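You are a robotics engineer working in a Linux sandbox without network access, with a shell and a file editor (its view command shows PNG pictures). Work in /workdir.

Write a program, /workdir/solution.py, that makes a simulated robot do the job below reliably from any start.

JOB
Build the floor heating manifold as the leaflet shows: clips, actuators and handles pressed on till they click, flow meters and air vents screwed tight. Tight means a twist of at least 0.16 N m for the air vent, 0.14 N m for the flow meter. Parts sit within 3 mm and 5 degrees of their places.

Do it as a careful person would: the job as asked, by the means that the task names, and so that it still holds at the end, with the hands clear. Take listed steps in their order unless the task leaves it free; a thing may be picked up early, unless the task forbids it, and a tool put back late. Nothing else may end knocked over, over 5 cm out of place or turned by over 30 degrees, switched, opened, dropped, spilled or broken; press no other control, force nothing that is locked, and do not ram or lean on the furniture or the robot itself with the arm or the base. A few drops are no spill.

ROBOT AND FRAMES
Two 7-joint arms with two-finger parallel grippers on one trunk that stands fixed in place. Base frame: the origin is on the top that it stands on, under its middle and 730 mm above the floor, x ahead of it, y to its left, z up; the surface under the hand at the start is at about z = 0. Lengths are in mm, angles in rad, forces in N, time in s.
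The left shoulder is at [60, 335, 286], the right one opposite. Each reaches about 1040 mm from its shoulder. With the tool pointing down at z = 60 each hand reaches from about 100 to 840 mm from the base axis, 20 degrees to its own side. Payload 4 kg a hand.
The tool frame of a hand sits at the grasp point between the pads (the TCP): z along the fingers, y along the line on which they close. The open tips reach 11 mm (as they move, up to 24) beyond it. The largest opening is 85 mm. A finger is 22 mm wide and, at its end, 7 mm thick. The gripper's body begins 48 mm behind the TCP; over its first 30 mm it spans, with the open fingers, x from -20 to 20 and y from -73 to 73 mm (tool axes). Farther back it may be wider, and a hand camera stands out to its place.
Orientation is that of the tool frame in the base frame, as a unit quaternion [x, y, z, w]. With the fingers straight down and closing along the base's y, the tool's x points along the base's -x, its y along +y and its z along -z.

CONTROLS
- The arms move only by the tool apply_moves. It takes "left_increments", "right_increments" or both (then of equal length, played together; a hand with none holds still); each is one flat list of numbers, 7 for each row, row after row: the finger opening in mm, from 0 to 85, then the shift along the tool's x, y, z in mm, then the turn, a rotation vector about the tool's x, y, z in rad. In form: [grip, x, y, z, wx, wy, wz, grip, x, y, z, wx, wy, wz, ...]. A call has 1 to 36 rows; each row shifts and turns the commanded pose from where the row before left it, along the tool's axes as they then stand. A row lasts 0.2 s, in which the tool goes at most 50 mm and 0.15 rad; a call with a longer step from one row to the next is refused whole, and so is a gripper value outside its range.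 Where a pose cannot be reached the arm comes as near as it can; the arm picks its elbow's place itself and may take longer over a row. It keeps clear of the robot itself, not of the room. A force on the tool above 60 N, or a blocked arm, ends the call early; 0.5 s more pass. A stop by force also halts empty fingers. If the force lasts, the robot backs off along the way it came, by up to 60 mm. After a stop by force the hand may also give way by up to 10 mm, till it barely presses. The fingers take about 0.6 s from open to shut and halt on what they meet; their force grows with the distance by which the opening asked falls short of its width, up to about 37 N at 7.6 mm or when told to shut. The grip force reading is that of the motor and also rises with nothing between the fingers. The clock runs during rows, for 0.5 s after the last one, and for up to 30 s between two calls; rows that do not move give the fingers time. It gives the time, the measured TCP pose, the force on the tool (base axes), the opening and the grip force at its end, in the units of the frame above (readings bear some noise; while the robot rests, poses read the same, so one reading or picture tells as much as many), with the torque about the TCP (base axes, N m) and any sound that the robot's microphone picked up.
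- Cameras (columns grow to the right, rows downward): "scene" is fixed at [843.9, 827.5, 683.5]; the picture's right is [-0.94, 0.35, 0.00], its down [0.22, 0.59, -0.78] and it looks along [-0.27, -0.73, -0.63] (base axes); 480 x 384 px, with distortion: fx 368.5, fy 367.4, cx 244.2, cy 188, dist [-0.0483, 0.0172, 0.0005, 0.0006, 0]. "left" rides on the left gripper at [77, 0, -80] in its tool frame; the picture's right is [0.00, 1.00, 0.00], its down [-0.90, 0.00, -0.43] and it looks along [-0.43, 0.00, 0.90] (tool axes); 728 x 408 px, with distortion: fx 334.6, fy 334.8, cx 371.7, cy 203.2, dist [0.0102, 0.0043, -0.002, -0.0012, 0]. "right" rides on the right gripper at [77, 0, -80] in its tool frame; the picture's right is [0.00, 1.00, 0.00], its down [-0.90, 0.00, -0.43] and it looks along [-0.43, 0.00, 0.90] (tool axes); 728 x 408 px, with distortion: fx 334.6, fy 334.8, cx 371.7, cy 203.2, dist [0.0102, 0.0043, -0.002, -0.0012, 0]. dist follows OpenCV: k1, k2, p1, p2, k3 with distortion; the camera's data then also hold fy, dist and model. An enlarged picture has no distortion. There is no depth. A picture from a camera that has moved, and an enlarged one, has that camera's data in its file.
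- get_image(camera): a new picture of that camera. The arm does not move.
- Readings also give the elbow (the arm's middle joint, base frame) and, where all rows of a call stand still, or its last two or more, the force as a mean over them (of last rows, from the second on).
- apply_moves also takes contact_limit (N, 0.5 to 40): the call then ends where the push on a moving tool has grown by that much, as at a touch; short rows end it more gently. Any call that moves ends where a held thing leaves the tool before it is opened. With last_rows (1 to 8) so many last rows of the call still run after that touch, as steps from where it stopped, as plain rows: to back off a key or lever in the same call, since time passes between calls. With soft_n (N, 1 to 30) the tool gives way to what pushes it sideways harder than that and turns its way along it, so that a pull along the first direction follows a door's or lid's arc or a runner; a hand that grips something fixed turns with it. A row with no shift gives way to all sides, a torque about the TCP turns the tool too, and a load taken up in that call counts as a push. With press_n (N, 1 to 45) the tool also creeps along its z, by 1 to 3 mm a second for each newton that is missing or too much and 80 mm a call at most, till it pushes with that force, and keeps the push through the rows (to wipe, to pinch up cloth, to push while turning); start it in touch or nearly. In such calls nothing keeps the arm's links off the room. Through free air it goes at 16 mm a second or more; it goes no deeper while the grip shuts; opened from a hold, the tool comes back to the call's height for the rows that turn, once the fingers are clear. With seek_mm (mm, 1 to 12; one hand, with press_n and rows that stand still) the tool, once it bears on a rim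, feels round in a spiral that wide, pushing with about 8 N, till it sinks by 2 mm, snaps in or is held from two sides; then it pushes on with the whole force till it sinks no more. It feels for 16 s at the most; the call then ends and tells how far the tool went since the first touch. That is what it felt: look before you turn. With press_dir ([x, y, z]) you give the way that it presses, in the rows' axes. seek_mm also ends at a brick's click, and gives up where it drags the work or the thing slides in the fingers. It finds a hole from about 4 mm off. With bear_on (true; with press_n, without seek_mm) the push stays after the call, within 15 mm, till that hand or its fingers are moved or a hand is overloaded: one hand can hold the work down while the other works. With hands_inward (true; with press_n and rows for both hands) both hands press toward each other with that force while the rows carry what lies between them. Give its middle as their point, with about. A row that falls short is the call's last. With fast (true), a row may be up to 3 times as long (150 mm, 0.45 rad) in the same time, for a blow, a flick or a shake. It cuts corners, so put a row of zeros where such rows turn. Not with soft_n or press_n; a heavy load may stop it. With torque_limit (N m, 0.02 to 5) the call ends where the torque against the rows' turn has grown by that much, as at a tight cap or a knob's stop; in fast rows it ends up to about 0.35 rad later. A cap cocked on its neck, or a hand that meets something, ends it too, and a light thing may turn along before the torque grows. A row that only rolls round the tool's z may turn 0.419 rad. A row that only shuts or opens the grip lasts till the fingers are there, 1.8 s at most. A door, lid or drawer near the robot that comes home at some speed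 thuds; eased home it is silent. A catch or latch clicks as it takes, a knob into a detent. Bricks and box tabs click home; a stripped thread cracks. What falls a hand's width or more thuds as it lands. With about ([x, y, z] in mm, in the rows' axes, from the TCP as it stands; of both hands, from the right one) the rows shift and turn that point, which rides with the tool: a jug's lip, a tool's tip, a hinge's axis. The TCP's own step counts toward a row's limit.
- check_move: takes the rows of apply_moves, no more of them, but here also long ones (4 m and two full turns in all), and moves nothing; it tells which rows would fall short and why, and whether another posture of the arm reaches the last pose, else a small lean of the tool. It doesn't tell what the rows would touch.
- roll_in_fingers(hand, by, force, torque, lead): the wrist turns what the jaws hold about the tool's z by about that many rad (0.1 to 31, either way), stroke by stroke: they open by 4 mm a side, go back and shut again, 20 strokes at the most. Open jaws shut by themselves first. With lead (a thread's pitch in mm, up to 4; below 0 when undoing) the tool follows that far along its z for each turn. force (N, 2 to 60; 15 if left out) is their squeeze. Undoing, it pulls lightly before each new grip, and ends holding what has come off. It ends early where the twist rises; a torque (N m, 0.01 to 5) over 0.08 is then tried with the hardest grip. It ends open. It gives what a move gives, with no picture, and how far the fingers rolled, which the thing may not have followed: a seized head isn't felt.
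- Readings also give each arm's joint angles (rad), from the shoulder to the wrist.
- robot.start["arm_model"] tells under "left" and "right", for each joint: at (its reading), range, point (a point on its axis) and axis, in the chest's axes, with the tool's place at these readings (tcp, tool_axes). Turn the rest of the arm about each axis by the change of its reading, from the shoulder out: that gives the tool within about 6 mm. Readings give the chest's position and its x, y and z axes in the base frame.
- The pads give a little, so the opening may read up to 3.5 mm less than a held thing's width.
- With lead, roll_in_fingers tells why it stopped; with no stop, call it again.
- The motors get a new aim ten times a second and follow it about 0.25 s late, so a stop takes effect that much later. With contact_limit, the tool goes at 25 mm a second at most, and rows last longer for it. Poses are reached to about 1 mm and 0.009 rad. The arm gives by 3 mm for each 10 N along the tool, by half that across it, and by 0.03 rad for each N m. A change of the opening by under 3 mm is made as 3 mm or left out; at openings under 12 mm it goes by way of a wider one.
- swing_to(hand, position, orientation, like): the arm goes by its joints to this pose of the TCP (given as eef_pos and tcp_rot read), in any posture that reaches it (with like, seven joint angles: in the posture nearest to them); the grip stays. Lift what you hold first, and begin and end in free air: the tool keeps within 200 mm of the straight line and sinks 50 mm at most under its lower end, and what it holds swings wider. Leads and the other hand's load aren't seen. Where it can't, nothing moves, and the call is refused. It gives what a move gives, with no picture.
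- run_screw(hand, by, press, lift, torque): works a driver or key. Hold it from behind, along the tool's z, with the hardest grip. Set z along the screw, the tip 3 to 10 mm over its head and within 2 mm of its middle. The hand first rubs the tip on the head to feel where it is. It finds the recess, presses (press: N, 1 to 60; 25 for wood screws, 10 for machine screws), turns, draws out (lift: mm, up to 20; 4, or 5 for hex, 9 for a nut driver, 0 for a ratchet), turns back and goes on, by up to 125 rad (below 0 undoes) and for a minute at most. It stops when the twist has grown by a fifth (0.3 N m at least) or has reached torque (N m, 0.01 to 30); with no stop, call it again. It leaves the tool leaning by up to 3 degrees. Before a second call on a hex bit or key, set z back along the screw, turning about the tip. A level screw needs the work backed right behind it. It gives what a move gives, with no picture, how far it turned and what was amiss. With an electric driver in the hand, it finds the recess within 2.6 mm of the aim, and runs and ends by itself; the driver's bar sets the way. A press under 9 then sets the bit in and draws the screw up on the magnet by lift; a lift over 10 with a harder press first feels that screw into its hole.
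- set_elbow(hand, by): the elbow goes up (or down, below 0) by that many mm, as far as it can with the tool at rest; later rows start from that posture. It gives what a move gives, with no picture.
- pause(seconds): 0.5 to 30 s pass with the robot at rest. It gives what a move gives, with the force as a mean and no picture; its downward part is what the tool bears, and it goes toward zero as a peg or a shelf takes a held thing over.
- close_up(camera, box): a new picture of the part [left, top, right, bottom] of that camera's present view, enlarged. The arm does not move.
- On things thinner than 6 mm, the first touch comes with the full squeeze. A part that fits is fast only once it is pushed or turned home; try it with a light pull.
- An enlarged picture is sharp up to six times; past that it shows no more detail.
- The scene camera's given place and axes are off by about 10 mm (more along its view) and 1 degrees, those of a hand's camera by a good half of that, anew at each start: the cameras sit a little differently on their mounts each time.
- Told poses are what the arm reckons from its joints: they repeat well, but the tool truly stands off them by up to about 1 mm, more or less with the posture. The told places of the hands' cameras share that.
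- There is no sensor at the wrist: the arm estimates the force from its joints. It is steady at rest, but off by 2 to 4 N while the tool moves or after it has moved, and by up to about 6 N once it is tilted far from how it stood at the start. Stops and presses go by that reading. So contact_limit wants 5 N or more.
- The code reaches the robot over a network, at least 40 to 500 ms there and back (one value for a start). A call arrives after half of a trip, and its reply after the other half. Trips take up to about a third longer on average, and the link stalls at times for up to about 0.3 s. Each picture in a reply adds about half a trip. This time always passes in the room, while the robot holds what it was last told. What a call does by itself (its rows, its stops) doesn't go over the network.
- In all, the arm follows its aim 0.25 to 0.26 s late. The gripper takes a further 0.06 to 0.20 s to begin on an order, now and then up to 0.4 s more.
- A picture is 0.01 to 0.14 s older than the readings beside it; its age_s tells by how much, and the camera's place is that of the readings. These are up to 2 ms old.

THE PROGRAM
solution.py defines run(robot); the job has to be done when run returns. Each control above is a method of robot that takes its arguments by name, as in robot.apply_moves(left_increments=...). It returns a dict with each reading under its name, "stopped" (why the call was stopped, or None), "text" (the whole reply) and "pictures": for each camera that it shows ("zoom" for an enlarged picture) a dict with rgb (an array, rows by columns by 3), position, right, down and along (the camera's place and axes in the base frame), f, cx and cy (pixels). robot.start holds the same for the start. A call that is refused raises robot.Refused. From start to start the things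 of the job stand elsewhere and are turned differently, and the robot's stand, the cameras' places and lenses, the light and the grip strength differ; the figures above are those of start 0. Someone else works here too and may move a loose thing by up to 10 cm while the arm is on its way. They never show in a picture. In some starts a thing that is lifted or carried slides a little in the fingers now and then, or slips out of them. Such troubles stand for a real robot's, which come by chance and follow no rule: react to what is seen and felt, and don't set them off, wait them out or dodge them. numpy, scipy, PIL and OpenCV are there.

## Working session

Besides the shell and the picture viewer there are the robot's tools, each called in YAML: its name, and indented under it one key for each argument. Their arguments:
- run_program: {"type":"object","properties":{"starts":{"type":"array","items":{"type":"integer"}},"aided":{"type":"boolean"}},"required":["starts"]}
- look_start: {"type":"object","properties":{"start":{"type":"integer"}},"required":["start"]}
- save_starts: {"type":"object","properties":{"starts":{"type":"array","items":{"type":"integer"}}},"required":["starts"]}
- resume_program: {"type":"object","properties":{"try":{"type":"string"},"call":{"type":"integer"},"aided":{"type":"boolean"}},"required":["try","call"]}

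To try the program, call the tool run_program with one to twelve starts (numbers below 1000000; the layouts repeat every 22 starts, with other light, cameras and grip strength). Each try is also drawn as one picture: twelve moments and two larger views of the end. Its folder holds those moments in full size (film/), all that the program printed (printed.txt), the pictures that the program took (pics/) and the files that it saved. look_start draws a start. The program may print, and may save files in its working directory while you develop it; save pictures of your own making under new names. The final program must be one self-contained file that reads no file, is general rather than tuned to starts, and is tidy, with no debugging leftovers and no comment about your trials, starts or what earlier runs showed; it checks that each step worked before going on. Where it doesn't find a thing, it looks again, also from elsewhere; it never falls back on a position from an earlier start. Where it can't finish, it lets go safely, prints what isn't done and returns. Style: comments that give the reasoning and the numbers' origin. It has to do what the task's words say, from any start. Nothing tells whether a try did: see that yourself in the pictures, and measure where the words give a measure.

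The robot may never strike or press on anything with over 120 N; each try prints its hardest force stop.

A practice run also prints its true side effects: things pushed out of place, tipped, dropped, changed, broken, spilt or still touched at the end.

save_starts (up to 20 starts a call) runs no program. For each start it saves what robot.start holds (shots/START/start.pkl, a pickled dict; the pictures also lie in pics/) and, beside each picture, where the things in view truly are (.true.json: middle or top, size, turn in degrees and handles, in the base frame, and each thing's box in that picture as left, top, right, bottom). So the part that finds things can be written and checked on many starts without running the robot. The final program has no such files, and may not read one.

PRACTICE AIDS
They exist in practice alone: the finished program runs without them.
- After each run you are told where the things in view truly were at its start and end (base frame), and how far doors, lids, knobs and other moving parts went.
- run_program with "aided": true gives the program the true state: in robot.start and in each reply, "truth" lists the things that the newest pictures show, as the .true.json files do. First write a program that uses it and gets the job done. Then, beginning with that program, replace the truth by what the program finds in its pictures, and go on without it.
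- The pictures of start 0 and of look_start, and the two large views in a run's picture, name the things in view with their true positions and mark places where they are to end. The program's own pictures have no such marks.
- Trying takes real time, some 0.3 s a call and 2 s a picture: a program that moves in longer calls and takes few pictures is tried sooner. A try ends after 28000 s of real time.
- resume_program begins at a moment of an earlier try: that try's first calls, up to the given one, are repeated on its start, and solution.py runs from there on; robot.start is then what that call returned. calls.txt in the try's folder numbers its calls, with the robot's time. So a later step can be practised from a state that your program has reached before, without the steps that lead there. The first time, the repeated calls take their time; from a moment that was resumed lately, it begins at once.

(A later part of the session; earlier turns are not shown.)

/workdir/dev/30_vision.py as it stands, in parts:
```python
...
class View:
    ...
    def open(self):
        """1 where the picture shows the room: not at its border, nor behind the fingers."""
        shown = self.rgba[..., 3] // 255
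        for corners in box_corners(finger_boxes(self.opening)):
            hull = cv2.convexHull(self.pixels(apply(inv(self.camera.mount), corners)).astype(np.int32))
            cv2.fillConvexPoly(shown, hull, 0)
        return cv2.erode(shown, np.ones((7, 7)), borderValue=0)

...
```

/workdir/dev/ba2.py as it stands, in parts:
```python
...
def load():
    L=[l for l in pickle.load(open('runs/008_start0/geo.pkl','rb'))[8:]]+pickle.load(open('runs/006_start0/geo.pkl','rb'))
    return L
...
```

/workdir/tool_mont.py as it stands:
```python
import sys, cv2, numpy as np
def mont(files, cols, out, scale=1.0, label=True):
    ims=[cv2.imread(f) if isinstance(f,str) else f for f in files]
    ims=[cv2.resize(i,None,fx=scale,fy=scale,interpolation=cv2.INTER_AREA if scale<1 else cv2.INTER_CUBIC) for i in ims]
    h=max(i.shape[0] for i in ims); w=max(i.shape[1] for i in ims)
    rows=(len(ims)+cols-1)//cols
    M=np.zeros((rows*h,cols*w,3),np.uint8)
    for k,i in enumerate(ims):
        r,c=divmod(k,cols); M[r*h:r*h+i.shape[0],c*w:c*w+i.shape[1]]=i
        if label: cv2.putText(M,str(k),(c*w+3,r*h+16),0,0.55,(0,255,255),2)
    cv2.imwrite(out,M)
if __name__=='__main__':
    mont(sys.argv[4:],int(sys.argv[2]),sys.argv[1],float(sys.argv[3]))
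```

```bash
cd /workdir; cat dev/30_vision.py
```

```text
# ---------------------------------------------------------------------------------------------
# Seeing.  A part is found in two stages: poses are tried at random till its surface falls on
# pixels of its colours in every view, then its outline is fitted to the edges in those views.
# ---------------------------------------------------------------------------------------------

class Camera:
    """A hand's camera: where it sits on the tool, and how it renders the mat's brown."""

    TOLD = pose((77, 0, -80), np.array([[0, 1, 0], [-0.9033, 0, -0.429], [-0.429, 0, 0.9033]]).T)

    def __init__(self):
        self.mount = self.TOLD.copy()
        self.mat = np.array([0.22, -0.2, 4.2])


def ramp(x, zero, one):
    return np.clip((x - zero) / (one - zero), 0, 1)


def sample(image, pixels):
    flat = pixels.reshape(-1, 1, 2).astype(np.float32)
    parts = [cv2.remap(image, flat[i:i + 32000], None, cv2.INTER_LINEAR, borderMode=cv2.BORDER_REPLICATE)
             for i in range(0, len(flat), 32000)]
    return np.concatenate(parts).reshape(pixels.shape[:-1] + image.shape[2:])


COLOURS = ('red', 'blue', 'brass', 'grey', 'dark', 'white', 'glass')


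def distance_to(mask):
    return cv2.distanceTransform(1 - mask.astype(np.uint8), cv2.DIST_L2, 3).clip(0, 1000)


class View:
    """One picture of a hand's camera, rid of its distortion."""

    def __init__(self, picture, camera, tcp, opening):
        # The camera's axes are told more finely than the tool's, so they give the tool's turn too.
        axes = np.array([picture['right'], picture['down'], picture['along']]).T
        self.tool = pose(tcp, Rotation.from_matrix(axes @ Camera.TOLD[:3, :3].T).as_matrix())
        self.camera, self.opening = camera, opening
        self.f, self.centre = picture['f'], np.array([picture['cx'], picture['cy']])
        self.rgba = cv2.cvtColor(picture['rgb'], cv2.COLOR_RGB2RGBA)
        if 'dist' in picture:
            lenses = [np.array([[self.f, 0, picture['cx']], [0, fy, picture['cy']], [0, 0, 1]]) for fy in (picture['fy'], self.f)]
            self.rgba = cv2.undistort(self.rgba, lenses[0], np.array(picture['dist']), None, lenses[1])
        self.smooth = cv2.GaussianBlur(self.rgba[..., :3].astype(np.float32), (0, 0), 0.8)
        self.log = np.log(self.smooth + 15)
        self.scale = self.f / max(self.pose[2, 3] - 30, 80)  # pixels for a mm on the mat, at most

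    def forget(self):
        """Drops what was worked out with an older calibration."""
        for name in ('open', 'colours', 'misses', 'edges'):
            vars(self).pop(name, None)

    @property
    def pose(self):
        return self.tool @ self.camera.mount

    def pixels(self, in_camera):
        return self.centre + self.f * in_camera[..., :2] / np.maximum(in_camera[..., 2:], 1)

    def project(self, points):
        return self.pixels(apply(inv(self.pose), points))

    def sees(self, points):
        return sample(self.open, self.project(points)) > 0

    def open(self):
        """1 where the picture shows the room: not at its border, nor behind the fingers."""
        shown = self.rgba[..., 3] // 255
        for corners in box_corners(finger_boxes(self.opening)):
            hull = cv2.convexHull(self.pixels(apply(inv(self.camera.mount), corners)).astype(np.int32))
            cv2.fillConvexPoly(shown, hull, 0)
        return cv2.erode(shown, np.ones((7, 7)), borderValue=0)

    def tints(self):
        """Redness, blueness and brightness as logarithms, in which shade changes only the last."""
        r, g, b = cv2.split(np.log(self.smooth + 4))
        return np.dstack([r - g, b - g, (r + g + b) / 3])

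    def colours(self):
        """How much each pixel looks like each of COLOURS, from 0 to 1, judged against the mat."""
        a, b, y = cv2.split(self.tints() - self.camera.mat.astype(np.float32))
        # Grey things are cooler than the mat and the wood; shade is a little warmer than light.
        grey = ramp(b - a - 0.22 * np.minimum(y, 0), 0.11, 0.24) * ramp(b - a, 0.85, 0.65) * ramp(a, 0.2, 0.08)
        brass = ramp(b, -0.2, -0.38) * ramp(a - 0.3 * y + 0.2 * b, 0.45, 0.25)
        brass = cv2.morphologyEx(brass, cv2.MORPH_CLOSE, np.ones((2 * int(4 * self.scale) + 1,) * 2))  # over the glints
        return np.array([ramp(a + 0.3 * b, 0.12, 0.35), ramp(b - a, 0.55, 0.8), brass, grey, grey * ramp(y, 0.2, -0.1),
                         grey * ramp(y, 0.1, 0.4), grey * ramp(y, -0.25, 0.05)], np.float32)

    def misses(self):
        """For each colour, by how many pixels each pixel misses the rim of a patch of it.

        A miss to the inside counts less, since patches run together.  It is -1 where the picture can't
        tell: where it is hidden, and on expanses of that colour wider than any part, such as the floor.
        """
        maps = []
        for colour in self.colours:
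            patches = (cv2.medianBlur((colour > 0.5).astype(np.uint8), 3) & self.open) > 0
            inside = distance_to(~patches & (self.open > 0))
            expanse = patches & (distance_to(patches & (inside > 34 * self.scale)) < 37 * self.scale)
            miss = np.where(patches, 0.4 * inside, distance_to(patches & ~expanse))
            maps.append(np.where(expanse | (self.open == 0), -1, miss))
        return np.array(maps, np.float16)

    def edges(self):
        """For eight directions, how surely an edge that runs that way passes within a mm or two."""
        gx, gy = (cv2.Sobel(self.log, -1, *order, scale=0.25) for order in ((1, 0), (0, 1)))
        xx, xy, yy = (gx * gx).sum(2), (gx * gy).sum(2), (gy * gy).sum(2)
        runs, strength = np.arctan2(2 * xy, xx - yy) + np.pi, (xx + yy) / (xx + yy + (0.1 / max(self.scale, 1) ** 0.5) ** 2)
        near = np.ones((2 * int(self.scale + 0.5) + 1,) * 2)
        return np.array([cv2.GaussianBlur(cv2.dilate(strength * ramp(np.cos(runs - k * np.pi / 4), 0.4, 0.9), near), (0, 0), self.scale)
                         for k in range(8)], np.float16)


def outline(shape, C, spacing):
    """Points on the visible edges between the colours of a shape whose pose in a camera's frame is C.

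    Gives them in the shape's frame, spacing mm apart, with their outward normals in the picture, the
    colour within, and whether the room lies beyond.
    """
    in_camera = apply(C, shape.corners)
    if in_camera[:, 2].min() < 20:
        return None
    depth = in_camera[:, 2].mean()
    corners, found = depth * in_camera[:, :2] / in_camera[:, 2:], []
    colours = np.array([COLOURS.index(c) if c else -1 for c in shape.colours] + [-1])
    for k in np.flatnonzero(colours >= 0):
        first = shape.first_corner[k]
        a = first + cv2.convexHull(corners[first:shape.first_corner[k + 1]].astype(np.float32), returnPoints=False)[:, 0]
        b = np.roll(a, -1)
        sides = corners[b] - corners[a]
        lengths = np.linalg.norm(sides, axis=1)
        along = np.arange(spacing / 2, lengths.sum(), spacing)
        i = np.searchsorted(np.cumsum(lengths), along)
        left = ((np.cumsum(lengths)[i] - along) / lengths[i])[:, None]
        found.append((shape.corners[a[i]] * left + shape.corners[b[i]] * (1 - left),
                      sides[i, ::-1] * [1, -1] / lengths[i, None], np.full(len(i), k)))
    points, normals, solids = map(np.concatenate, zip(*found))
    q, back = apply(C, points), inv(C)
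    within, beyond = (shape.cast(back[:3, 3], (q + d * np.pad(normals, ((0, 0), (0, 1)))) @ back[:3, :3].T)[1] for d in (-0.4, 0.9))
    keep = (within == solids) & (colours[beyond] != colours[solids])
    return [a[keep] for a in (points, normals, colours[solids], beyond < 0)]


@functools.lru_cache(None)
def sketches(kind, sights=300, count=36):
    """A part's outline as seen from all round: sight lines, and for each points, tangents and colours."""
    z = np.linspace(-1, 1, 2 * sights + 1)[1::2]
    a = np.arange(sights) * np.pi * (3 - np.sqrt(5))
    lines, drawn = np.column_stack([np.sqrt(1 - z * z) * np.cos(a), np.sqrt(1 - z * z) * np.sin(a), z]), []
    for line in lines:
        C = shift(z=300) @ tip_onto(line, Z) @ shift(*-kind.shape.middle)
        points, normals, colours, _ = outline(kind.shape, C, kind.shape.radius / 12)
        i = np.linspace(0, len(points) - 1, count).astype(int)
        drawn.append((points[i], (normals[i, ::-1] * [-1, 1]) @ C[:2, :3], colours[i]))
    points, tangents, colours = map(np.array, zip(*drawn))
    return lines.astype(np.float32), points.astype(np.float32), tangents.astype(np.float32), colours


def edge_strength(view, points, tangents):
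    """For bits of line in the camera's frame: how well edges bear them out, whether they show, and where."""
    runs = tangents[..., :2] * points[..., 2:] - points[..., :2] * tangents[..., 2:]
    way = np.round(np.arctan2(runs[..., 1], runs[..., 0]) * (8 / np.pi)).astype(int) % 8
    u, v = np.moveaxis((view.pixels(points) + 0.5).clip(0, np.array(view.open.shape[::-1]) - 1).astype(int), -1, 0)
    return view.edges[way, v, u].astype(np.float32), view.open[v, u], (v, u)


def mismatch(kind, poses, views, reach):
    """For each pose, how badly the part's outline misses its colours, and the edges; both from 0 to 1."""
    lines, points, tangents, colours = sketches(kind)
    total = np.zeros((2, len(poses)))
    for view in views:
        C = (inv(view.pose) @ poses).astype(np.float32)
        R, t = C[:, :3, :3].transpose(0, 2, 1), C[:, None, :3, 3]
        sight = ((kind.shape.middle.astype(np.float32) @ R + t[:, 0])[:, None] @ C[:, :3, :3])[:, 0]
        i = (sight @ lines.T).argmax(1)
        q = points[i] @ R + t
        strength, shown, (v, u) = edge_strength(view, q, tangents[i] @ R)
        miss = view.misses[colours[i], v, u].astype(np.float32)
        total[0] += np.where(miss < 0, 0.3, np.minimum(miss * q[..., 2] / view.f / reach, 1)).mean(1)
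        total[1] += np.where(shown, 1 - strength, 0.6).mean(1)
    return total / len(views)


def edge_offsets(view, pixels, normals, within, apart, spread):
    """How far along its normal each point is from the likeliest edge, and how good that edge is.

    A good edge is strong and near, and has the part's colour on its inner side and, where the part
    stands apart from the room, not on its outer side.
    """
    steps = np.arange(-int(2.5 * spread) - 3, int(2.5 * spread) + 4)
    line = pixels[:, None] + steps[:, None] * normals[:, None]
    profile = sum(sample(view.log, line + t * normals[:, None, ::-1] * [1, -1]) for t in (-1.2, 0, 1.2)) / 3
    slope = np.linalg.norm(profile[:, 2:] - profile[:, :-2], axis=2)
    before, here, after = slope[:, :-2], slope[:, 1:-1], slope[:, 2:]
    offsets = steps[2:-2] + np.clip(0.5 * (before - after) / np.minimum(before - 2 * here + after, -1e-6), -1, 1)
    own = np.zeros(line.shape[:2])
    for colour in set(within):
        own[within == colour] = sample(view.colours[colour], line[within == colour])
    worth = ((here >= before) & (here > after)) * here ** 2 / (here ** 2 + 0.06 ** 2) * (0.3 + 0.7 * own[:, :-4])
    worth *= np.exp(-0.5 * (offsets / spread) ** 2)
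    worth *= 1 - 0.5 * own[:, 4:] * apart[:, None]
    best = np.arange(len(pixels)), worth.argmax(1)
    return offsets[best], worth[best]


ANY_POSE = np.array([20, 20, 20, 0.5, 0.5, 0.5])
LEVEL = np.array([20, 20, 0.3, 0.003, 0.003, 0.5])


def fit(thing, views, spreads=(2.5, 1.8, 1.2, 0.8, 0.6, 0.5), doubt=ANY_POSE, others=(), calibrate=False):
    """Moves a thing till its outline lies on the pictures' edges; gives the share of it that does.

    Edges are looked for within each of the spreads (mm) in turn.  doubt says how far the given pose
    may be off along and about the base's axes; others may hide the thing.  With calibrate, the
    camera's mount is fitted too.  Each view may also be off by the 0.3 mm of the arm's reckoning.
    """
    shape, moved, slips = thing.kind.shape, np.zeros(12 + 2 * len(views)), np.zeros((len(views), 2))
    prior = 1 / np.concatenate([doubt, np.array([10, 10, 10, 0.02, 0.02, 0.02]) * (1 if calibrate else 1e-5),
                                np.full(slips.size, 0.3)]) ** 2
    share = 0.0
    for spread in spreads:
        rows, errors, weights, worths = [], [], [], []
        for k, view in enumerate(views):
            eye = view.pose @ shift(*slips[k])
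            C = inv(eye) @ thing.T
            scale = view.f / max(apply(C, shape.middle)[2], 20)
            edges = outline(shape, C, max(3 / scale, shape.radius / 18))
            if edges is None:
                continue
            points, normals, within, apart = edges
            P, q = apply(thing.T, points), apply(C, points)
            pixels = view.pixels(q)
            shown = sample(view.open, pixels) > 0
            for other in others:
                back = inv(other.T)
                shown &= other.kind.shape.cast(apply(back, eye[:3, 3]), (P - eye[:3, 3]) @ back[:3, :3].T)[0] > 0.99
            offsets, worth = edge_offsets(view, pixels, normals, within, apart, max(0.9, spread * scale))
            across = np.column_stack([normals, -(normals * q[:, :2]).sum(1) / q[:, 2]])
            in_base = across @ eye[:3, :3].T
            row = np.zeros((len(P), len(moved)))
            row[:, :12] = np.hstack([in_base, np.cross(P - thing.middle, in_base), -across, -np.cross(q, across)])
            row[:, 12 + 2 * k:14 + 2 * k] = -across[:, :2]
            rows.append(row[shown])
            errors.append((offsets * q[:, 2] / view.f)[shown])
            weights.append((worth / max(spread, 0.9 / scale) ** 2)[shown])
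            worths.append(worth[shown])
        if sum(map(len, rows)) < 12:
            return 0.0
        A, b, w = np.vstack(rows), np.concatenate(errors), np.concatenate(weights)
        step = np.zeros(len(moved))
        for _ in range(3):
            robust = w / (1 + ((b - A @ step) / (0.3 + spread / 2)) ** 2)
            step = np.linalg.solve(A.T @ (A * robust[:, None]) + np.diag(prior), A.T @ (robust * b) - prior * moved)
        moved += step
        middle = shift(*thing.middle)
        thing.T = middle @ nudge(step) @ inv(middle) @ thing.T
        slips += step[12:].reshape(-1, 2)
        if calibrate:
            views[0].camera.mount = views[0].camera.mount @ nudge(step[6:12])
        share = np.concatenate(worths).mean()
    return share


def level_poses(points, yaws):
    poses = np.tile(np.eye(4), (len(yaws), 1, 1))
    poses[:, :3, :3], poses[:, :3, 3] = Rotation.from_rotvec(np.outer(yaws, Z)).as_matrix(), points
    return poses


def on_level(view, pixels, z):
    """Where the sight lines through those pixels meet the height z."""
    rays = np.column_stack([(pixels - view.centre) / view.f, np.ones(len(pixels))]) @ view.pose[:3, :3].T
    return view.pose[:3, 3] + rays * (z - view.pose[2, 3]) / np.minimum(rays[:, 2:], -0.05)


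def find_plate(view):
    """The plate, by its red and blue stripes, each brighter in its colour than both its flanks."""
    a, b, _ = cv2.split(view.tints())
    warmth = cv2.GaussianBlur(a - b, (0, 0), 1.0)
    lines = np.array([[(x, y + flank, 0) for x in np.linspace(-92, 92, 17)] for y in BAR_Y.values() for flank in (0, -15, 15)])

    def contrast(poses):
        pixels = view.project(lines.reshape(-1, 3) @ poses[:, :3, :3].transpose(0, 2, 1) + poses[:, None, :3, 3])
        w = sample(warmth, pixels).reshape(len(poses), 6, -1)
        shown = sample(view.open, pixels).reshape(len(poses), 6, -1)[:, ::3]
        both = np.stack([w[:, 0] - w[:, 1:3].max(1), w[:, 4:].min(1) - w[:, 3]], axis=1).clip(-0.2, 0.5) * shown
        both[..., [0, -1]] *= -1  # the stripes end at 80 mm from the middle
        return both.mean(2).min(1)

    rows, columns = np.nonzero((warmth - cv2.blur(warmth, (31, 31)) < -0.3)[::3, ::3] & (view.open[::3, ::3] > 0))
    if not len(rows):
        return None
    rng = np.random.default_rng(0)
    blue = on_level(view, 3.0 * np.column_stack([columns, rows]), PLATE_TOP)
    poses = level_poses(blue[rng.integers(len(blue), size=20000)], rng.uniform(-np.pi, np.pi, 20000)) @ shift(y=-BAR_Y['blue'])
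    for size in (6, 4, 2, 1):
        best = poses[np.argsort(-contrast(poses))[:30]]
        steps = level_poses(rng.normal(0, size, (40, 3)) * [2, 1, 0], rng.normal(0, size / 100, 40))
        poses = np.concatenate([best, (best[:, None] @ steps).reshape(-1, 4, 4)])
    scores = contrast(poses)
    return Thing(PLATE, poses[scores.argmax()]) if scores.max() > 0.2 else None


def learn_mat(views, plate):
    """Takes the mat's colour from either side of the plate; the median passes over the parts there."""
    points = apply(plate.T, [(s * x, y, MAT_TOP - PLATE_TOP) for s in (-1, 1) for x in range(180, 380, 12) for y in range(-200, 80, 12)])
    views[0].camera.mat = np.median(np.vstack([sample(v.tints(), v.project(points))[v.sees(points)] for v in views]), axis=0)
    for view in views:
        view.forget()


def calibrate(views, plates):
    """Fits a camera's mount from views of the plate with the hand turned different ways.

    plates are what each view shows by itself.  They differ by the mount's sideways error, which
    turns with the hand; once that is out, the edges give the rest.
    """
    camera = views[0].camera
    A = np.vstack([np.hstack([np.eye(2), -view.tool[:2, :2]]) for view in views])
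    x, y, forward, sideways = np.linalg.lstsq(A, np.concatenate([p.T[:2, 3] for p in plates]), rcond=None)[0]
    camera.mount = shift(forward, sideways) @ camera.mount
    plate = Thing(PLATE, pose((x, y, PLATE_TOP), plates[0].T[:3, :3]))
    learn_mat(views, plate)
    share = fit(plate, views, (5, 4, 3, 3, 2, 2, 1.5, 1, 0.8, 0.6, 0.5), LEVEL, calibrate=True)
    learn_mat(views, plate)
    return plate, share
```

```bash
cd /workdir; cat dev/35_find.py; cat dev/t0.py; cat dev/base0.py
```

```text
# ---------------------------------------------------------------------------------------------
# The bench: what stands where.
# ---------------------------------------------------------------------------------------------

class Bench:
    """The kit's frame, and what is known to stand and lie on the table."""

    TABLE = (-760, 480), (-276, 262)  # the part of the table top that is searched

    def __init__(self, plate):
        self.frame = plate.T @ shift(z=-PLATE_TOP)
        self.plate = plate
        self.furniture = [plate, Thing(WOODWORK, self.frame), Thing(TRUNK, np.eye(4))]
        self.bars, self.fitted, self.loose = {}, [], []

    @property
    def fixed(self):
        return self.furniture + list(self.bars.values()) + self.fitted

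    def besides(self, *things):
        return [t for t in self.fixed + self.loose if t not in things]

    def local(self, points):
        return apply(inv(self.frame), points)

    def within(self, points, area, margin=0.0):
        local = self.local(points)
        return np.all([(local[..., i] > lo + margin) & (local[..., i] < hi - margin) for i, (lo, hi) in enumerate(area)], axis=0)

    def ground(self, points, margin=0.0):
        return MAT_TOP * self.within(points, MAT, margin)


def is_same(kind, A, B, mm, rad):
    """Whether two poses of a part differ by less than that, its symmetry aside."""
    return (np.linalg.norm(apply(A, kind.shape.middle) - apply(B, kind.shape.middle)) < mm
            and A[:3, 2] @ B[:3, 2] > np.cos(rad) and (kind.fold == ROUND or abs(A[:3, 0] @ B[:3, 0]) > np.cos(rad)))


def overlap(a, b):
    """The share of a's surface that lies well inside b."""
    if np.linalg.norm(a.middle - b.middle) > a.kind.shape.radius + b.kind.shape.radius:
        return 0.0
    return np.mean(b.kind.shape.gap(apply(inv(b.T) @ a.T, a.kind.shape.skin[::7])) < 0.5)


def guesses(kind, seed, views, bench, rng, count=3):
    """A few unlike poses near a point in which the part's outline matches the views."""
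    shape = kind.shape
    corners = shape.corners[::1 + len(shape.corners) // 60] - shape.middle

    def heights(turns, middles):
        points = corners @ turns.transpose(0, 2, 1) + middles[:, None]
        return (points[..., 2] - bench.ground(points, 2)).min(1)

    def cost(turns, middles, size):
        poses = np.tile(np.eye(4), (len(turns), 1, 1))
        poses[:, :3, :3], poses[:, :3, 3] = turns, middles - turns @ shape.middle
        colour, edge = mismatch(kind, poses, views, 5 + 7 * size)
        height = heights(turns, middles)
        return poses, colour + (1 - size / 2) * edge + 0.03 * np.maximum(-2 - height, 0) + 0.004 * np.maximum(height - 3, 0)

    # Most parts lie on a side, so most trial poses do; the others lean any way.  The best of them
    # each breed ever closer variants and keep their own best, which keeps them unlike.
    sides = Rotation.from_rotvec(np.outer(rng.uniform(0, 7, 1600), Z)) * Rotation.create_group('O')[rng.integers(24, size=1600)]
    turns = np.concatenate([sides.as_matrix(), Rotation.random(800, random_state=rng).as_matrix()])
    middles = seed + rng.normal(0, 10, (len(turns), 3))
    middles[:, 2] -= heights(turns, middles)
    poses, costs = cost(turns, middles, 1.2)
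    for size, lines in ((1, 60), (0.8, 50), (0.6, 40), (0.5, 30), (0.4, 24), (0.3, 20), (0.2, 16)):
        if costs.min() > 0.95 and size < 0.5:
            return []
        best = np.argsort(costs)[:lines]
        steps = rng.normal(0, size, (lines, 16, 6)) * [4, 4, 1.5, 0.15, 0.15, 0.25] * rng.uniform(0.3, 1.5, (lines, 16, 1))
        steps[:, 0] = 0
        turns = Rotation.from_rotvec(steps[..., 3:].reshape(-1, 3)).as_matrix() @ np.repeat(turns[best], 16, axis=0)
        middles = (middles[best, None] + steps[..., :3]).reshape(-1, 3)
        poses, costs = cost(turns, middles, size)
        best = 16 * np.arange(lines) + costs.reshape(lines, 16).argmin(1)
        turns, middles, poses, costs = turns[best], middles[best], poses[best], costs[best]
    chosen = []
    for i in np.argsort(costs):
        if costs[i] < costs.min() + 0.2 and not any(is_same(kind, poses[i], T, 6, 0.35) for T in chosen):
            chosen.append(poses[i])
    DEBUG2.append((kind.name, costs.min()))
    return [Thing(kind, T) for T in chosen[:count]]


def refine(thing, views, others=(), **options):
    """Fits a thing's outline, and notes how well edges and colours then agree with it."""
    others = [o for o in others if np.linalg.norm(o.middle - thing.middle) < o.kind.shape.radius + 70]
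    share = fit(thing, views, others=others, **options)
    colour, edge = mismatch(thing.kind, thing.T[None], views, 6)[:, 0]
    thing.quality = (share + 1 - edge) / 2 - colour / 2
    thing.dbg = (share, 1 - edge, colour)
    return thing.quality


GOOD, SURE = 0.35, 0.55


def seeds(colour, views, bench, centre, radius):
    """Points near a centre where the views agree on a small patch of a colour, the clearest first."""
    steps, k = np.arange(-radius, radius + 1, 4.0), COLOURS.index(colour)
    grid = np.stack([*np.meshgrid(steps, steps), np.zeros((len(steps),) * 2)], axis=2) + [centre[0], centre[1], 0]
    grid[..., 2] = bench.ground(grid) + (25 if colour == 'white' else 12)
    votes, count = np.zeros((2, len(steps), len(steps)), np.float32)
    for view in views:
        pixels = view.project(grid)
        shown = sample((view.misses[k] >= 0).astype(np.uint8), pixels)
        votes += shown * sample(view.colours[k], pixels)
        count += shown
    votes = (votes / np.maximum(count, min(2, len(views)))) ** 2
    votes = cv2.GaussianBlur(votes, (0, 0), 1.5) - cv2.GaussianBlur(votes, (0, 0), 9)
    votes *= bench.within(grid, bench.TABLE, 3) & (np.linalg.norm(grid[..., :2] - centre[:2], axis=2) < radius)
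    peaks = (votes == cv2.dilate(votes, np.ones((7, 7)))) & (votes > (0.3 if colour == 'white' else 0.1))
    return grid[peaks][np.argsort(-votes[peaks])]


def find_parts(views, bench, centre, radius, known, kinds=LOOSE):
    """The loose parts within a radius, other than the known things; of rivals for a place, the best."""
    rng, trials, sure = np.random.default_rng(0), [], list(known)
    for colour in ('red', 'brass', 'blue', 'white', 'dark'):
        for seed in seeds(colour, views, bench, centre, radius):
            near = sorted((v for v in views if v.sees(seed[None])[0]), key=lambda v: np.linalg.norm(v.pose[:3, 3] - seed) / v.f)[:4]
            for kind in kinds:
                if colour in (kind.colour, kind.shape.colours[1]) and all(t.kind.shape.gap(apply(inv(t.T), [seed]))[0] > 4 for t in sure):
                    things = guesses(kind, seed, near, bench, rng)
                    things.sort(key=lambda t: -refine(t, near, sure))
                    trials += things
                    sure += [t for t in things[:1] if t.quality > SURE]
                    DEBUG.append((colour, seed, things))
    found = []
    for thing in sorted(trials, key=lambda t: -t.quality):
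        if thing.quality > GOOD and all(overlap(thing, t) < 0.08 for t in known + found):
            found.append(thing)
    return found


def find_leaflet(views, bench):
    """The leaflet, by its lower edge and its sides; it stands somewhere behind the plate."""
    top = LEAFLET.shape.corners[2] * [0, 1, 1]
    lines = [(np.linspace((-210, 0, 6), (210, 0, 6), 30), X)] + [(np.linspace((x, 0, 6), top * 0.7 + x * X, 14), unit(top)) for x in (-210, 210)]

    def score(x):
        poses, total = bench.frame @ level_poses(x * [1, 1, 0], x[:, 2]), 0
        for points, tangent in lines:
            seen, count = 0, 4
            for view in views:
                C = inv(view.pose) @ poses
                strength, shown, _ = edge_strength(view, points @ C[:, :3, :3].transpose(0, 2, 1) + C[:, None, :3, 3], C[:, None, :3, :3] @ tangent)
                seen, count = seen + (strength * shown).sum(1), count + shown.sum(1)
            total = total + seen / count
        return total / 3

    rng = np.random.default_rng(0)
    x = rng.uniform((-200, 115, -0.35), (200, 260, 0.35), (12000, 3))
    for size in (8, 5, 3, 2):
        best = x[np.argsort(-score(x))[:100]]
        x = np.vstack([best, np.repeat(best, 15, axis=0) + rng.normal(0, size, (1500, 3)) * [1.5, 1, 0.005]])
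    scores = score(x)
    x = x[scores.argmax()]
    return Thing(LEAFLET, bench.frame @ shift(x[0], x[1]) @ turn(Z, x[2])), scores.max()
import sys,pickle,time; sys.path.insert(0,'.')
for f in ('00_head','10_geom','20_parts','30_vision','35_find'): exec(compile(open(f'dev/{f}.py').read(),f,'exec'))
from tool_mont import mont
np.set_printoptions(precision=2,suppress=True,linewidth=170)
def draw(view,things,sp=3,col=(0,255,0),k=1):
    im=cv2.resize(view.rgba[:,:,2::-1],None,fx=k,fy=k,interpolation=cv2.INTER_CUBIC)
    for t in things:
        o=outl(t,view,sp)
        if o is not None:
            for p in o[1]: cv2.circle(im,tuple(np.round(((p+.5)*k-.5)*16).astype(int)),10,col,-1,cv2.LINE_AA,4)
    return im
def survey(s):
    S=pickle.load(open(f'runs/009_start{s}/survey.pkl','rb')); cams={k:Camera() for k in ('left','right')}
    S['cams']=cams; S['raw']=S['log']; S['log']=[(n,side,View(pic,cams[side],p,85)) for n,side,p,R,pic in S['log']]
    S['get']=lambda n,side=None:[v for a,b,v in S['log'] if a==n and side in (None,b)]
    return S
def calibrated(s):
    S=survey(s); C=pickle.load(open('dev/cal.pkl','rb'))
    for k,c in S['cams'].items(): c.mount,c.mat,T=C[s,k]
    S['plate']=Thing(PLATE,T); S['K']=T@shift(z=-PLATE_TOP); return S
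def classes(v):
    cols=dict(red=(0,0,255),blue=(255,0,0),brass=(0,200,255),dark=(0,160,0),white=(255,255,255))
    im=sum(v.colours[COLOURS.index(k)][...,None]*np.array(c) for k,c in cols.items()).clip(0,255)
    return (im*v.open[...,None]+60*(1-v.open[...,None])).astype('u1')
DEBUG=[];DEBUG2=[]
def crop(view,P,things=(),size=90,k=3,cls=False,out=200):
    c=view.project(np.array(P,float)); h=size/2*view.f/np.linalg.norm(view.pose[:3,3]-P); sc=out/(2*h)
    M=np.array([[sc,0,out/2-sc*c[0]],[0,sc,out/2-sc*c[1]]])
    im=cv2.warpAffine(classes(view) if cls else np.ascontiguousarray(view.rgba[:,:,2::-1]),M,(out,out),flags=cv2.INTER_CUBIC)
    if not cls: im=(255*(im/255.)**0.7).astype('u1')
    for t in things:
        o=outl(t,view,size/45)
        if o is not None:
            for p in o[1]: cv2.circle(im,tuple(np.round((M@[*p,1])*16).astype(int)),12,(0,255,0),-1,cv2.LINE_AA,4)
    return im

def outl(t,view,sp):
    o=outline(t.kind.shape,inv(view.pose)@t.T,sp)
    return o and (0,view.project(apply(t.T,o[0])).clip(-999,2000))
import numpy as np, cv2, pickle
from scipy.spatial.transform import Rotation as Rot
def unit(v):
    v=np.asarray(v,float); return v/np.linalg.norm(v)
def down(yaw=0.0, pitch=0.0):
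    return Rot.from_euler('z',yaw).as_matrix()@Rot.from_euler('y',pitch).as_matrix()@np.diag([-1.,1,-1])
class Arm:
    def __init__(s,robot,side,st):
        s.r=robot; s.side=side; s.st=st
        s.sync(); s.grip=85.
    def sync(s):
        d=s.st['d']; s.p=np.array(d[s.side+'_eef_pos'],float); s.R=Rot.from_quat(d[s.side+'_tcp_rot']).as_matrix()
    def upd(s,d):
        s.st['d']={**s.st['d'],**d}; return d
    def rows(s,p,R,grip,step=45,turn=0.14):
        rv=Rot.from_matrix(s.R.T@R).as_rotvec(); n=max(1,int(np.ceil(max(np.linalg.norm(p-s.p)/step,np.linalg.norm(rv)/turn))))
        out=[]
        for i in range(n):
            Ri=s.R@Rot.from_rotvec(rv*i/n).as_matrix()
            out.append([grip,*(Ri.T@(p-s.p)/n),*(rv/n)])
        return out
    def go(s,p=None,R=None,grip=None,step=45,turn=0.14,**kw):
        p=s.p if p is None else np.array(p,float); R=s.R if R is None else R
        if grip is not None: s.grip=grip
        rows=s.rows(p,R,s.grip,step,turn)
        for i in range(0,len(rows),36):
            d=s.upd(s.r.apply_moves(**{s.side+'_increments':[float(x) for r in rows[i:i+36] for x in r]},**kw))
            if d['stopped']: break
        s.sync()
        return d
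    def swing(s,p,R,like=None):
        kw={} if like is None else {'like':list(like)}
        d=s.upd(s.r.swing_to(hand=s.side,position=[float(x) for x in p],orientation=[float(x) for x in Rot.from_matrix(R).as_quat()],**kw)); s.sync(); return d
def proj(pic,P):
    q=np.array([pic['right'],pic['down'],pic['along']])@(np.array(P,float)-pic['position'])
    return np.array([pic['cx']+pic['f']*q[0]/q[2],pic['cy']+pic['f']*q[1]/q[2]]),q[2]
def zoomat(robot,arm,P,size,log=None,name=''):
    d=arm.st['d']; R=arm.R
    pic=dict(position=arm.p+R@[77,0,-80],right=R@[0,1,0],down=R@[-.903,0,-.429],along=R@[-.429,0,.903],f=334.6,cx=371.7,cy=203.2)
    (u,v),z=proj(pic,P); h=max(34,size/2*334.6/z); w=h*728/408
    u=np.clip(u,w,728-w); v=np.clip(v,h,408-h)
    r=robot.close_up(camera=arm.side,box=[int(u-w),int(v-h),int(u+w),int(v+h)])
    if log is not None: log.append((name,arm.side,arm.p.copy(),arm.R.copy(),r['pictures']['zoom']))
    return r
def lookat(arm,P,dist,yaw,elev,off=0.25):
    # camera at distance dist from P, sight line elev below horizontal, P seen 'off' rad above the picture's middle
    pitch=-(np.pi/2-elev-0.4434+off)
    R=down(yaw,pitch)
    sight=Rot.from_euler('z',yaw).as_matrix()@[np.cos(elev),0,-np.sin(elev)]
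    c=np.array(P,float)-dist*sight
    return c-R@[77,0,-80],R
UPPER,FORE,HAND=420.8,314.4,309.5
LIM_LO=np.array([-3.054,-2.199,-3.054,0.035,-3.054,-2.042,-3.054]); LIM_HI=np.array([3.054,2.199,3.054,2.531,3.054,2.042,3.054])
def zyz(M):
    return np.stack([np.arctan2(M[...,1,2],M[...,0,2]),np.arccos(np.clip(M[...,2,2],-1,1)),np.arctan2(M[...,2,1],-M[...,2,0])],-1)
def wrap(a): return (a+np.pi)%(2*np.pi)-np.pi
def ik(side,p,R,sw=np.radians(np.arange(-75,76,15))):
    sg=1 if side=='left' else -1
    s=np.array([60,335*sg,286.]); w=p-HAND*R[:,2]; d=w-s; D=np.linalg.norm(d); d=d/D
    c=(D*D-UPPER**2-FORE**2)/(2*UPPER*FORE)
    if abs(c)>1: return np.zeros((0,7)),np.zeros(0)
    a=(D*D+UPPER**2-FORE**2)/(2*D); r=np.sqrt(UPPER**2-a*a)
    up=unit(np.array([0,0,1.])-d[2]*d); out=np.cross(up,d)*sg
    e=s+a*d+r*(np.cos(sw)[:,None]*up+np.sin(sw)[:,None]*out)
    u=(e-s)/UPPER; v=(w-e)/FORE; n=np.cross(u,v); n/=np.linalg.norm(n,axis=1,keepdims=True)
    A=zyz(np.stack([np.cross(n,u),n,u],-1)); F=np.stack([np.cross(n,v),n,v],-1)
    B=zyz(F.transpose(0,2,1)@R@np.diag([-1,-1,1.]))
    q=[np.column_stack([A,np.full(len(sw),np.arccos(c)),b]) for b in (B,wrap(B*[1,-1,1]+[np.pi,0,np.pi]))]
    q=np.vstack(q)*np.array([-sg,1,sg,1,sg,1,sg])
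    return q,np.minimum(q-LIM_LO,LIM_HI-q).min(1)
def best_q(side,p,R,cur):
    q,m=ik(side,np.array(p,float),R)
    if not len(q): return None,-1
    sw=np.abs(np.tile(np.radians(np.arange(-75,76,15)),2)-0.15)
    cost=10*np.maximum(0,0.35-m)+sw+0.1*np.abs(q-cur).sum(1)+100*(m<0.03)+0.5*(q[:,5]<0)
    return q[np.argmin(cost)],m[np.argmin(cost)]
def fly(A,p,R):
    q,m=best_q(A.side,p,R,np.array(A.st['d'][A.side+'_joint angles']))
    if m<0.02: print('no ik',p); return None
    t=A.st['d']['clock']
    try: d=A.swing(p,R,q)
    except Exception as e:
        print('refused',e,np.round(q,2),m); return None
    pass
    return d
```

```bash
cd /workdir; cat dev/x0.py dev/x1.py; cat lg.sh; cat tool_mont.py; ls runs; cat runs/010_start0/calls.txt | cut -c1-200 | head -40; cat dev/t1.py dev/t3.py
```

```text
np.set_printoptions(precision=2,suppress=True,linewidth=170)
import sys
sys.stdout=open('log.txt','w',buffering=1)
def rep(A,d,tag):
    s=A.side
    extra=[l for l in d['text'].split('\n') if not l.startswith(('left','right','clock','chest','truth'))]
    keys={k:v for k,v in d.items() if not k.startswith(('left','right','clock','chest','truth','text','pictures','stopped'))}
    print(tag,round(d['clock'],1),np.round(d[s+'_eef_pos'],1),'F',np.round(d[s+'_contact_force'],1),'M',np.round(d[s+'_ft_torque'],2),'w',d[s+'_opening'],d[s+'_grasp_force'],keys or '',' | '.join(extra)[:330])
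    return d
def still(A,n=3,grip=None,**kw):
    if grip is not None: A.grip=grip
    d=A.upd(A.r.apply_moves(**{A.side+'_increments':[A.grip,0,0,0,0,0,0]*n},**kw)); A.sync(); return d
def tilted(az,tilt,cam_up=True):
    # the hand comes from azimuth az, tilt off the vertical
    h=np.array([np.cos(az),np.sin(az),0]); Z=np.array([0,0,1.])
    z=-np.sin(tilt)*h-np.cos(tilt)*Z; x=(-np.cos(tilt)*h+np.sin(tilt)*Z)*(1 if cam_up else -1)
    return np.c_[x,np.cross(z,x),z]
def truth(robot,name,near):
    T=robot.get_image(camera='scene')['truth']; T=T['things'] if isinstance(T,dict) else T
    t=min([t for t in T if t['name']==name],key=lambda t:np.linalg.norm(np.array(t['centre'])-near)); print('   T',name,t['centre'],t['yaw'],t['tilt']); return t
def settle(A,p,R=None):
    for i in range(3):
        if np.linalg.norm(A.p-p)<0.35: break
        A.go(p,R)
def Rz(a): return Rot.from_euler('z',a).as_matrix()
def stand(A,robot,p,az,t1,up,w,h_tcp,spot,az2,ground=15):
    R1=tilted(az,t1,up); fly(A,np.array(p)-70*R1[:,2],R1); A.go(np.array(p)-50*R1[:,2],R1,grip=w)
    A.go(p,R1,step=10); rep(A,still(A,1,0),'shut'); A.go(A.p+[0,0,110],step=25)
    opts=[(min(ik(A.side,np.array([*spot,z]),tilted(a,np.pi/2-t1,not up))[1].max(initial=-1) for z in (45,130)),a) for a in az2+np.linspace(-.6,.6,7)]
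    print(np.round(opts,2).T); R2=tilted(max(opts)[1],np.pi/2-t1,not up); fly(A,[*spot,130],R2)
    A.go([*spot,ground+h_tcp+12],R2,step=20); settle(A,np.array([*spot,ground+h_tcp+12]),R2)
    rep(A,A.go([*spot,ground+h_tcp-4],R2,step=2,contact_limit=5),'set %.1f'%(ground+h_tcp)); rep(A,still(A,2),'rest')
    rep(A,still(A,1,w),'open'); A.go(A.p-60*R2[:,2],step=15); A.go(A.p+[0,0,60])
def run(robot):
    st={'d':robot.start}
    L=Arm(robot,'left',st); R=Arm(robot,'right',st)
    t=truth(robot,'saddle clip',[593,-297,24]); az=np.radians(t['yaw']); zc=np.array([np.cos(az),np.sin(az),0])
    t1=np.radians(25); zt=-np.sin(t1)*zc-np.cos(t1)*np.array([0,0,1.])
    p=np.array(t['centre'])+2*zc+[0,0,-2]-20*zt; p[2]+=2
    h=14+(p-t['centre'])@zc
    stand(R,robot,p,az,t1,False,66,h,[540,-290],-np.pi/2)
    t=truth(robot,'saddle clip',[520,-290,24])
    c=np.array(t['centre']); D=down(np.radians(t['yaw']) if t['yaw']<20 else np.radians(t['yaw'])-np.pi)
    fly(R,[c[0],c[1],130],D); R.go([c[0],c[1],43],D,grip=66,step=15)
    rep(R,still(R,1,0),'shut'); R.go(R.p+[0,0,120],step=25)
    D=down(-np.pi/2); fly(R,[406.3,-42,170],D); R.go([406.3,-42,115],D,step=20); settle(R,np.array([406.3,-42,115]),D)
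    rep(R,R.go([406.3,-42,78],D,step=2,contact_limit=6),'dn'); rep(R,still(R,2),'rest')
    for f in (10,20,30,40,45):
        d=rep(R,still(R,5,press_n=f),'press %d'%f)
        if d.get('heard'): break
    rep(R,still(R,3,press_n=2),'ease')
    rep(R,still(R,1,66),'open'); R.go(R.p+[0,0,90]); truth(robot,'saddle clip',[407,-42,70]); truth(robot,'flow bar',[407,-42,70])
    fly(R,[450,-350,300],down(-0.5))
    a=np.array([.98,-.15,0]); az=np.arctan2(a[1],a[0]); t1=np.radians(30); zt=-np.sin(t1)*unit(a)-np.cos(t1)*np.array([0,0,1.])
    c=np.array([421,269,26.]); p=c-16*unit(a)+[0,0,2]-15*zt
    stand(L,robot,p,az,t1,False,50,28+(p-c)@unit(a),[480,330],np.pi/2)
    t=truth(robot,'flow meter',[470,330,43]); robot.get_image(camera='left')
    fly(L,[450,350,300],down(0.5))
d=$(ls -d /workdir/runs/* | tail -1); echo $d; sed 's/stopped in row \([0-9]*\) .* hand): the force on the tool changed.*/STOP\1/' $d/log.txt; tail -1 $d/calls.txt
import sys, cv2, numpy as np
def mont(files, cols, out, scale=1.0, label=True):
    ims=[cv2.imread(f) if isinstance(f,str) else f for f in files]
    ims=[cv2.resize(i,None,fx=scale,fy=scale,interpolation=cv2.INTER_AREA if scale<1 else cv2.INTER_CUBIC) for i in ims]
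    h=max(i.shape[0] for i in ims); w=max(i.shape[1] for i in ims)
    rows=(len(ims)+cols-1)//cols
    M=np.zeros((rows*h,cols*w,3),np.uint8)
    for k,i in enumerate(ims):
        r,c=divmod(k,cols); M[r*h:r*h+i.shape[0],c*w:c*w+i.shape[1]]=i
        if label: cv2.putText(M,str(k),(c*w+3,r*h+16),0,0.55,(0,255,255),2)
    cv2.imwrite(out,M)
if __name__=='__main__':
    mont(sys.argv[4:],int(sys.argv[2]),sys.argv[1],float(sys.argv[3]))
002_start1
003_start0
004_start0
005_start0
006_start0
007_start0
008_start0
009_start0
009_start1
009_start2
009_start3
009_start4
009_start5
009_start6
009_start7
009_start8
009_start9
010_start0
011_start0
012_start0
013_start0
1 2.4 s swing_to
2 7.8 s swing_to
3 9.0 s apply_moves
4 11.4 s apply_moves
5 13.1 s apply_moves
6 14.6 s apply_moves
7 15.8 s apply_moves
8 15.8 s get_image
9 18.0 s apply_moves
10 19.1 s apply_moves
11 21.2 s apply_moves
12 22.4 s apply_moves
13 23.1 s apply_moves
14 24.5 s apply_moves
15 25.4 s apply_moves
16 25.5 s get_image
17 28.9 s swing_to
18 29.8 s apply_moves
19 32.3 s apply_moves
20 34.0 s apply_moves
21 35.5 s apply_moves
22 36.7 s apply_moves
23 36.7 s get_image
24 38.5 s apply_moves
25 39.5 s apply_moves
26 41.9 s apply_moves
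27 43.0 s apply_moves
28 43.8 s apply_moves
29 44.9 s apply_moves
30 46.0 s apply_moves
31 46.1 s get_image
32 51.7 s swing_to
exec(open('dev/t0.py').read())
out={}
for s in range(10):
    S=survey(s)
    for side in ('left','right'):
        vs=S['get']('plate',side); ps=[find_plate(v) for v in vs]
        pl,sh=calibrate(vs,ps); c=S['cams'][side]
        sh=fit(pl,vs+S['get']('area',side),(3,2,2,1.5,1,.8,.6,.5),LEVEL,calibrate=True);  D=inv(Camera.TOLD)@c.mount
        print(s,side[0],'%.2f'%sh,pl.T[:2,3]-S['O'][:2],'%.2f'%np.degrees(yaw_of(pl.T)-S['ky']),c.mount[:3,3]-[77,0,-80],np.degrees(rotvec(D)))
        out[s,side]=(c.mount,c.mat,pl.T)
pickle.dump(out,open('dev/cal.pkl','wb'))
exec(open('dev/t0.py').read())
N={'saddle clip':'clip','loop actuator':'actuator'}
ims=[]
for s in map(int,sys.argv[1:]):
    S=calibrated(s); B=Bench(S['plate']); K=B.frame
    known=[B.plate]+[Thing(BARS[c],K@shift(0,v,66)) for c,v in (('red',-128.5),('blue',-194.5))]
    allf=[]; t0=time.time(); DEBUG.clear()
    for side,sg in (('left',1),('right',-1)):
        vs=S['get']('area',side); f=find_parts(vs,B,apply(K,[sg*380,0,0]),340,known+allf); allf+=f
        ims.append(draw(vs[0],f,k=1)[:330])
    out=[]; used=[]
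    for t in S['truth']:
        if 'bar' in t['name']: continue
        c=[f for f in allf if f.kind.name.endswith(N.get(t['name'],t['name'].split()[-1]))]
        f=min(c,key=lambda f:np.linalg.norm(f.middle-t['centre']),default=None); e=np.linalg.norm(f.middle-t['centre']) if f else 99
        dt=np.degrees(f.tilt)-t['tilt'] if f else 0
        if e>4 or abs(dt)>7: out.append('%s %s tilt %d: e=%.0f dt=%.0f q=%.2f'%(t['name'],B.local(t['centre']).round(),t['tilt'],e,dt,f.quality if f else 0))
    cnt={k.name:sum(f.kind is k for f in allf)-n for k,n in LOOSE.items()}
    print(s,'%.0fs'%(time.time()-t0),len(DEBUG),'seeds; extra',{k:v for k,v in cnt.items() if v},'q',' '.join('%s%d'%(f.kind.name[0]+f.kind.name.split()[-1][0],100*f.quality)+('' if f.quality>.47 else str(B.local(f.middle).astype(int))) for f in allf))
    for o in out: print('    ',o)
mont(ims[:8],2,'v/m1.png',1)
```

View /workdir/start0/pics/000_scene.png

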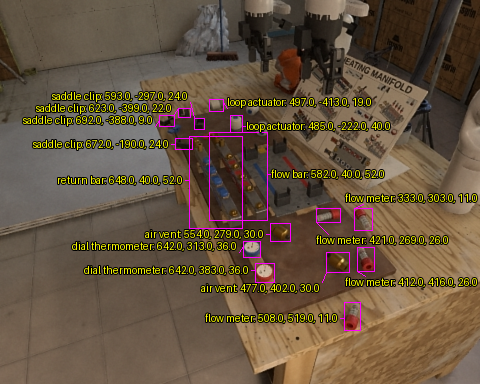

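```bash
cd /workdir; cat > dev/t7.py <<'E'
import json,glob,numpy as np
for s in range(20):
    f=glob.glob(f'shots/{s}/pics/*scene*.true.json')[0]
    T=json.load(open(f)); T=T['things'] if isinstance(T,dict) else T
    if s==0: print(T[0],T[5])
    by={}
    for t in T:
        c=t.get('centre') or t.get('middle')
        by.setdefault(t['name'].split()[-1][:4],[]).append('%d,%d,%d/%d'%(c[0],c[1],c[2],t.get('tilt',-1)))
    print(s,' | '.join(k+' '+' '.join(v) for k,v in by.items() if k not in('ther',)))
E
python3 dev/t7.py
```

```text
{'name': 'flow bar', 'centre': [582.0, 40.0, 52.0], 'size': [377.0, 30.0, 68.0], 'yaw': 90.0, 'tilt': 0, 'foot_top_z': [18.0, 86.0], 'box': [209, 132, 267, 220]} {'name': 'saddle clip', 'centre': [692.0, -388.0, 9.0], 'size': [18.0, 48.0, 28.0], 'yaw': 155.0, 'tilt': 90, 'foot_top_z': [0.0, 18.0], 'box': [159, 115, 174, 126]}
0 bar 582,40,52/0 648,40,52/0 | clip 623,-399,22/160 692,-388,9/90 593,-297,24/90 672,-190,24/90 | mete 333,303,11/97 508,519,11/97 421,269,26/97 412,416,26/97 | vent 554,279,30/90 477,402,30/90 | actu 485,-222,40/0 497,-413,19/91
1 bar 582,40,52/0 648,40,52/0 | clip 600,-190,24/90 676,-411,14/180 621,-296,24/90 571,-251,24/90 | mete 552,311,26/97 639,441,26/97 468,250,28/88 581,435,26/97 | vent 529,256,30/90 511,369,30/90 | actu 395,-139,34/91 477,-353,34/91
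2 bar 582,40,52/0 648,40,52/0 | clip 598,-205,24/90 568,-247,29/0 665,-281,24/90 597,-365,24/90 | mete 626,253,26/97 566,384,26/97 527,263,26/97 427,407,26/97 | vent 433,257,30/90 379,416,30/90 | actu 299,-239,19/91 456,-151,34/91
3 bar 582,40,52/0 648,40,52/0 | clip 568,-197,29/0 672,-393,17/64 555,-247,24/90 525,-409,14/180 | mete 392,506,11/97 380,424,26/97 556,320,26/97 623,427,26/97 | vent 226,337,15/90 495,443,30/90 | actu 468,-295,34/91 442,-151,34/91
4 bar 582,40,52/0 648,40,52/0 | clip 617,-292,24/90 682,-289,21/70 528,-310,24/90 538,-400,22/159 | mete 561,324,26/97 423,324,26/97 652,255,26/97 364,348,23/90 | vent 543,274,30/90 473,330,30/90 | actu 472,-210,34/91 415,-154,34/91
5 bar 582,40,52/0 648,40,52/0 | clip 613,-195,24/90 554,-354,24/90 627,-340,24/90 668,-404,9/90 | mete 518,299,26/97 430,450,26/100 453,264,26/97 374,374,26/97 | vent 629,257,30/90 557,432,30/90 | actu 396,-213,34/91 464,-231,34/91
6 bar 511,-29,52/0 558,-76,52/0 | clip 388,-233,24/90 205,-343,17/90 294,-246,24/90 227,-293,29/0 | mete 685,186,26/97 913,229,11/97 710,-10,11/97 805,255,26/99 | vent 626,161,30/90 743,308,30/90 | actu 278,-150,34/91 172,-237,34/91
7 bar 582,-10,52/0 648,-10,52/0 | clip 692,-376,20/72 668,-254,24/90 568,-347,29/0 605,-403,24/90 | mete 523,226,26/97 371,327,26/97 445,427,21/120 492,387,26/97 | vent 419,253,30/90 553,306,30/90 | actu 371,-280,34/91 443,-196,34/91
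8 bar 582,-10,52/0 648,-10,52/0 | clip 568,-247,29/0 581,-331,24/90 648,-368,24/90 530,-423,24/90 | mete 256,369,11/97 656,464,11/97 381,257,26/97 573,372,26/97 | vent 549,283,30/90 513,382,30/90 | actu 469,-241,34/91 479,-305,34/91
9 bar 582,40,52/0 648,40,52/0 | clip 568,-321,24/90 531,-402,17/90 630,-209,24/90 631,-323,24/90 | mete 546,269,26/97 447,379,26/97 482,249,26/97 392,353,26/97 | vent 392,460,30/90 535,408,30/90 | actu 525,-178,34/91 485,-302,40/0
10 bar 582,-60,52/0 648,-60,52/0 | clip 628,-341,24/90 540,-345,24/90 568,-397,29/0 688,-372,24/90 | mete 363,211,26/97 556,357,26/97 670,351,25/99 504,282,26/97 | vent 432,205,30/90 412,325,30/90 | actu 485,-322,40/0 485,-402,40/0
11 bar 582,40,52/0 648,40,52/0 | clip 552,-245,24/90 692,-370,17/90 558,-318,24/90 592,-400,17/90 | mete 386,470,21/120 385,423,26/97 261,347,11/97 492,445,26/97 | vent 528,328,30/90 534,391,30/90 | actu 500,-354,34/91 484,-269,34/91
12 bar 582,-60,52/0 648,-60,52/0 | clip 568,-297,29/0 602,-358,24/90 572,-492,17/90 674,-500,9/90 | mete 427,211,26/97 548,327,26/97 625,167,26/97 520,395,11/97 | vent 483,222,30/90 365,323,30/90 | actu 503,-460,34/91 426,-231,34/91
13 bar 582,-60,52/0 648,-60,52/0 | clip 568,-297,29/0 570,-421,24/90 677,-336,24/90 558,-493,19/90 | mete 397,177,26/97 388,230,26/97 423,433,11/97 428,319,26/97 | vent 556,160,30/90 615,337,30/90 | actu 448,-251,34/91 511,-432,34/91
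14 bar 582,41,52/0 648,41,52/0 | clip 642,-395,18/80 568,-247,29/0 552,-317,24/90 556,-394,18/90 | mete 508,299,26/97 587,395,26/97 444,314,26/97 392,361,26/97 | vent 590,303,30/90 505,458,30/90 | actu 273,-228,19/91 490,-196,34/91
15 bar 582,-60,52/0 648,-60,52/0 | clip 576,-349,24/90 682,-462,24/90 667,-404,24/90 530,-433,24/90 | mete 427,410,11/97 376,337,26/97 562,187,26/97 461,390,11/97 | vent 462,182,30/90 655,346,30/90 | actu 491,-384,34/91 391,-602,19/91
16 bar 532,-10,52/0 598,-10,52/0 | clip 518,-247,29/0 518,-297,29/0 546,-387,24/90 478,-409,24/90 | mete 336,233,26/97 436,402,26/97 318,446,11/97 591,386,26/97 | vent 512,240,30/90 491,357,30/90 | actu 360,-211,34/91 380,-284,34/91
17 bar 582,-10,52/0 648,-10,52/0 | clip 568,-247,29/0 546,-302,24/90 536,-447,18/90 567,-360,24/90 | mete 368,222,26/97 398,313,26/97 468,254,26/97 416,368,26/97 | vent 569,229,30/90 528,408,30/90 | actu 463,-242,34/91 438,-427,34/90
18 bar 582,-60,52/0 648,-60,52/0 | clip 580,-300,24/90 531,-343,24/90 586,-393,24/90 638,-343,24/90 | mete 551,202,26/97 485,431,11/97 536,139,26/97 588,306,26/97 | vent 457,151,30/90 502,263,30/90 | actu 462,-519,19/91 409,-250,34/91
19 bar 582,40,52/0 648,40,52/0 | clip 688,-225,21/70 585,-200,24/90 684,-394,18/77 568,-347,29/0 | mete 531,260,26/97 555,490,11/97 438,291,26/97 435,348,26/97 | vent 404,478,21/134 409,412,30/90 | actu 485,-222,40/0 506,-318,34/91
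```

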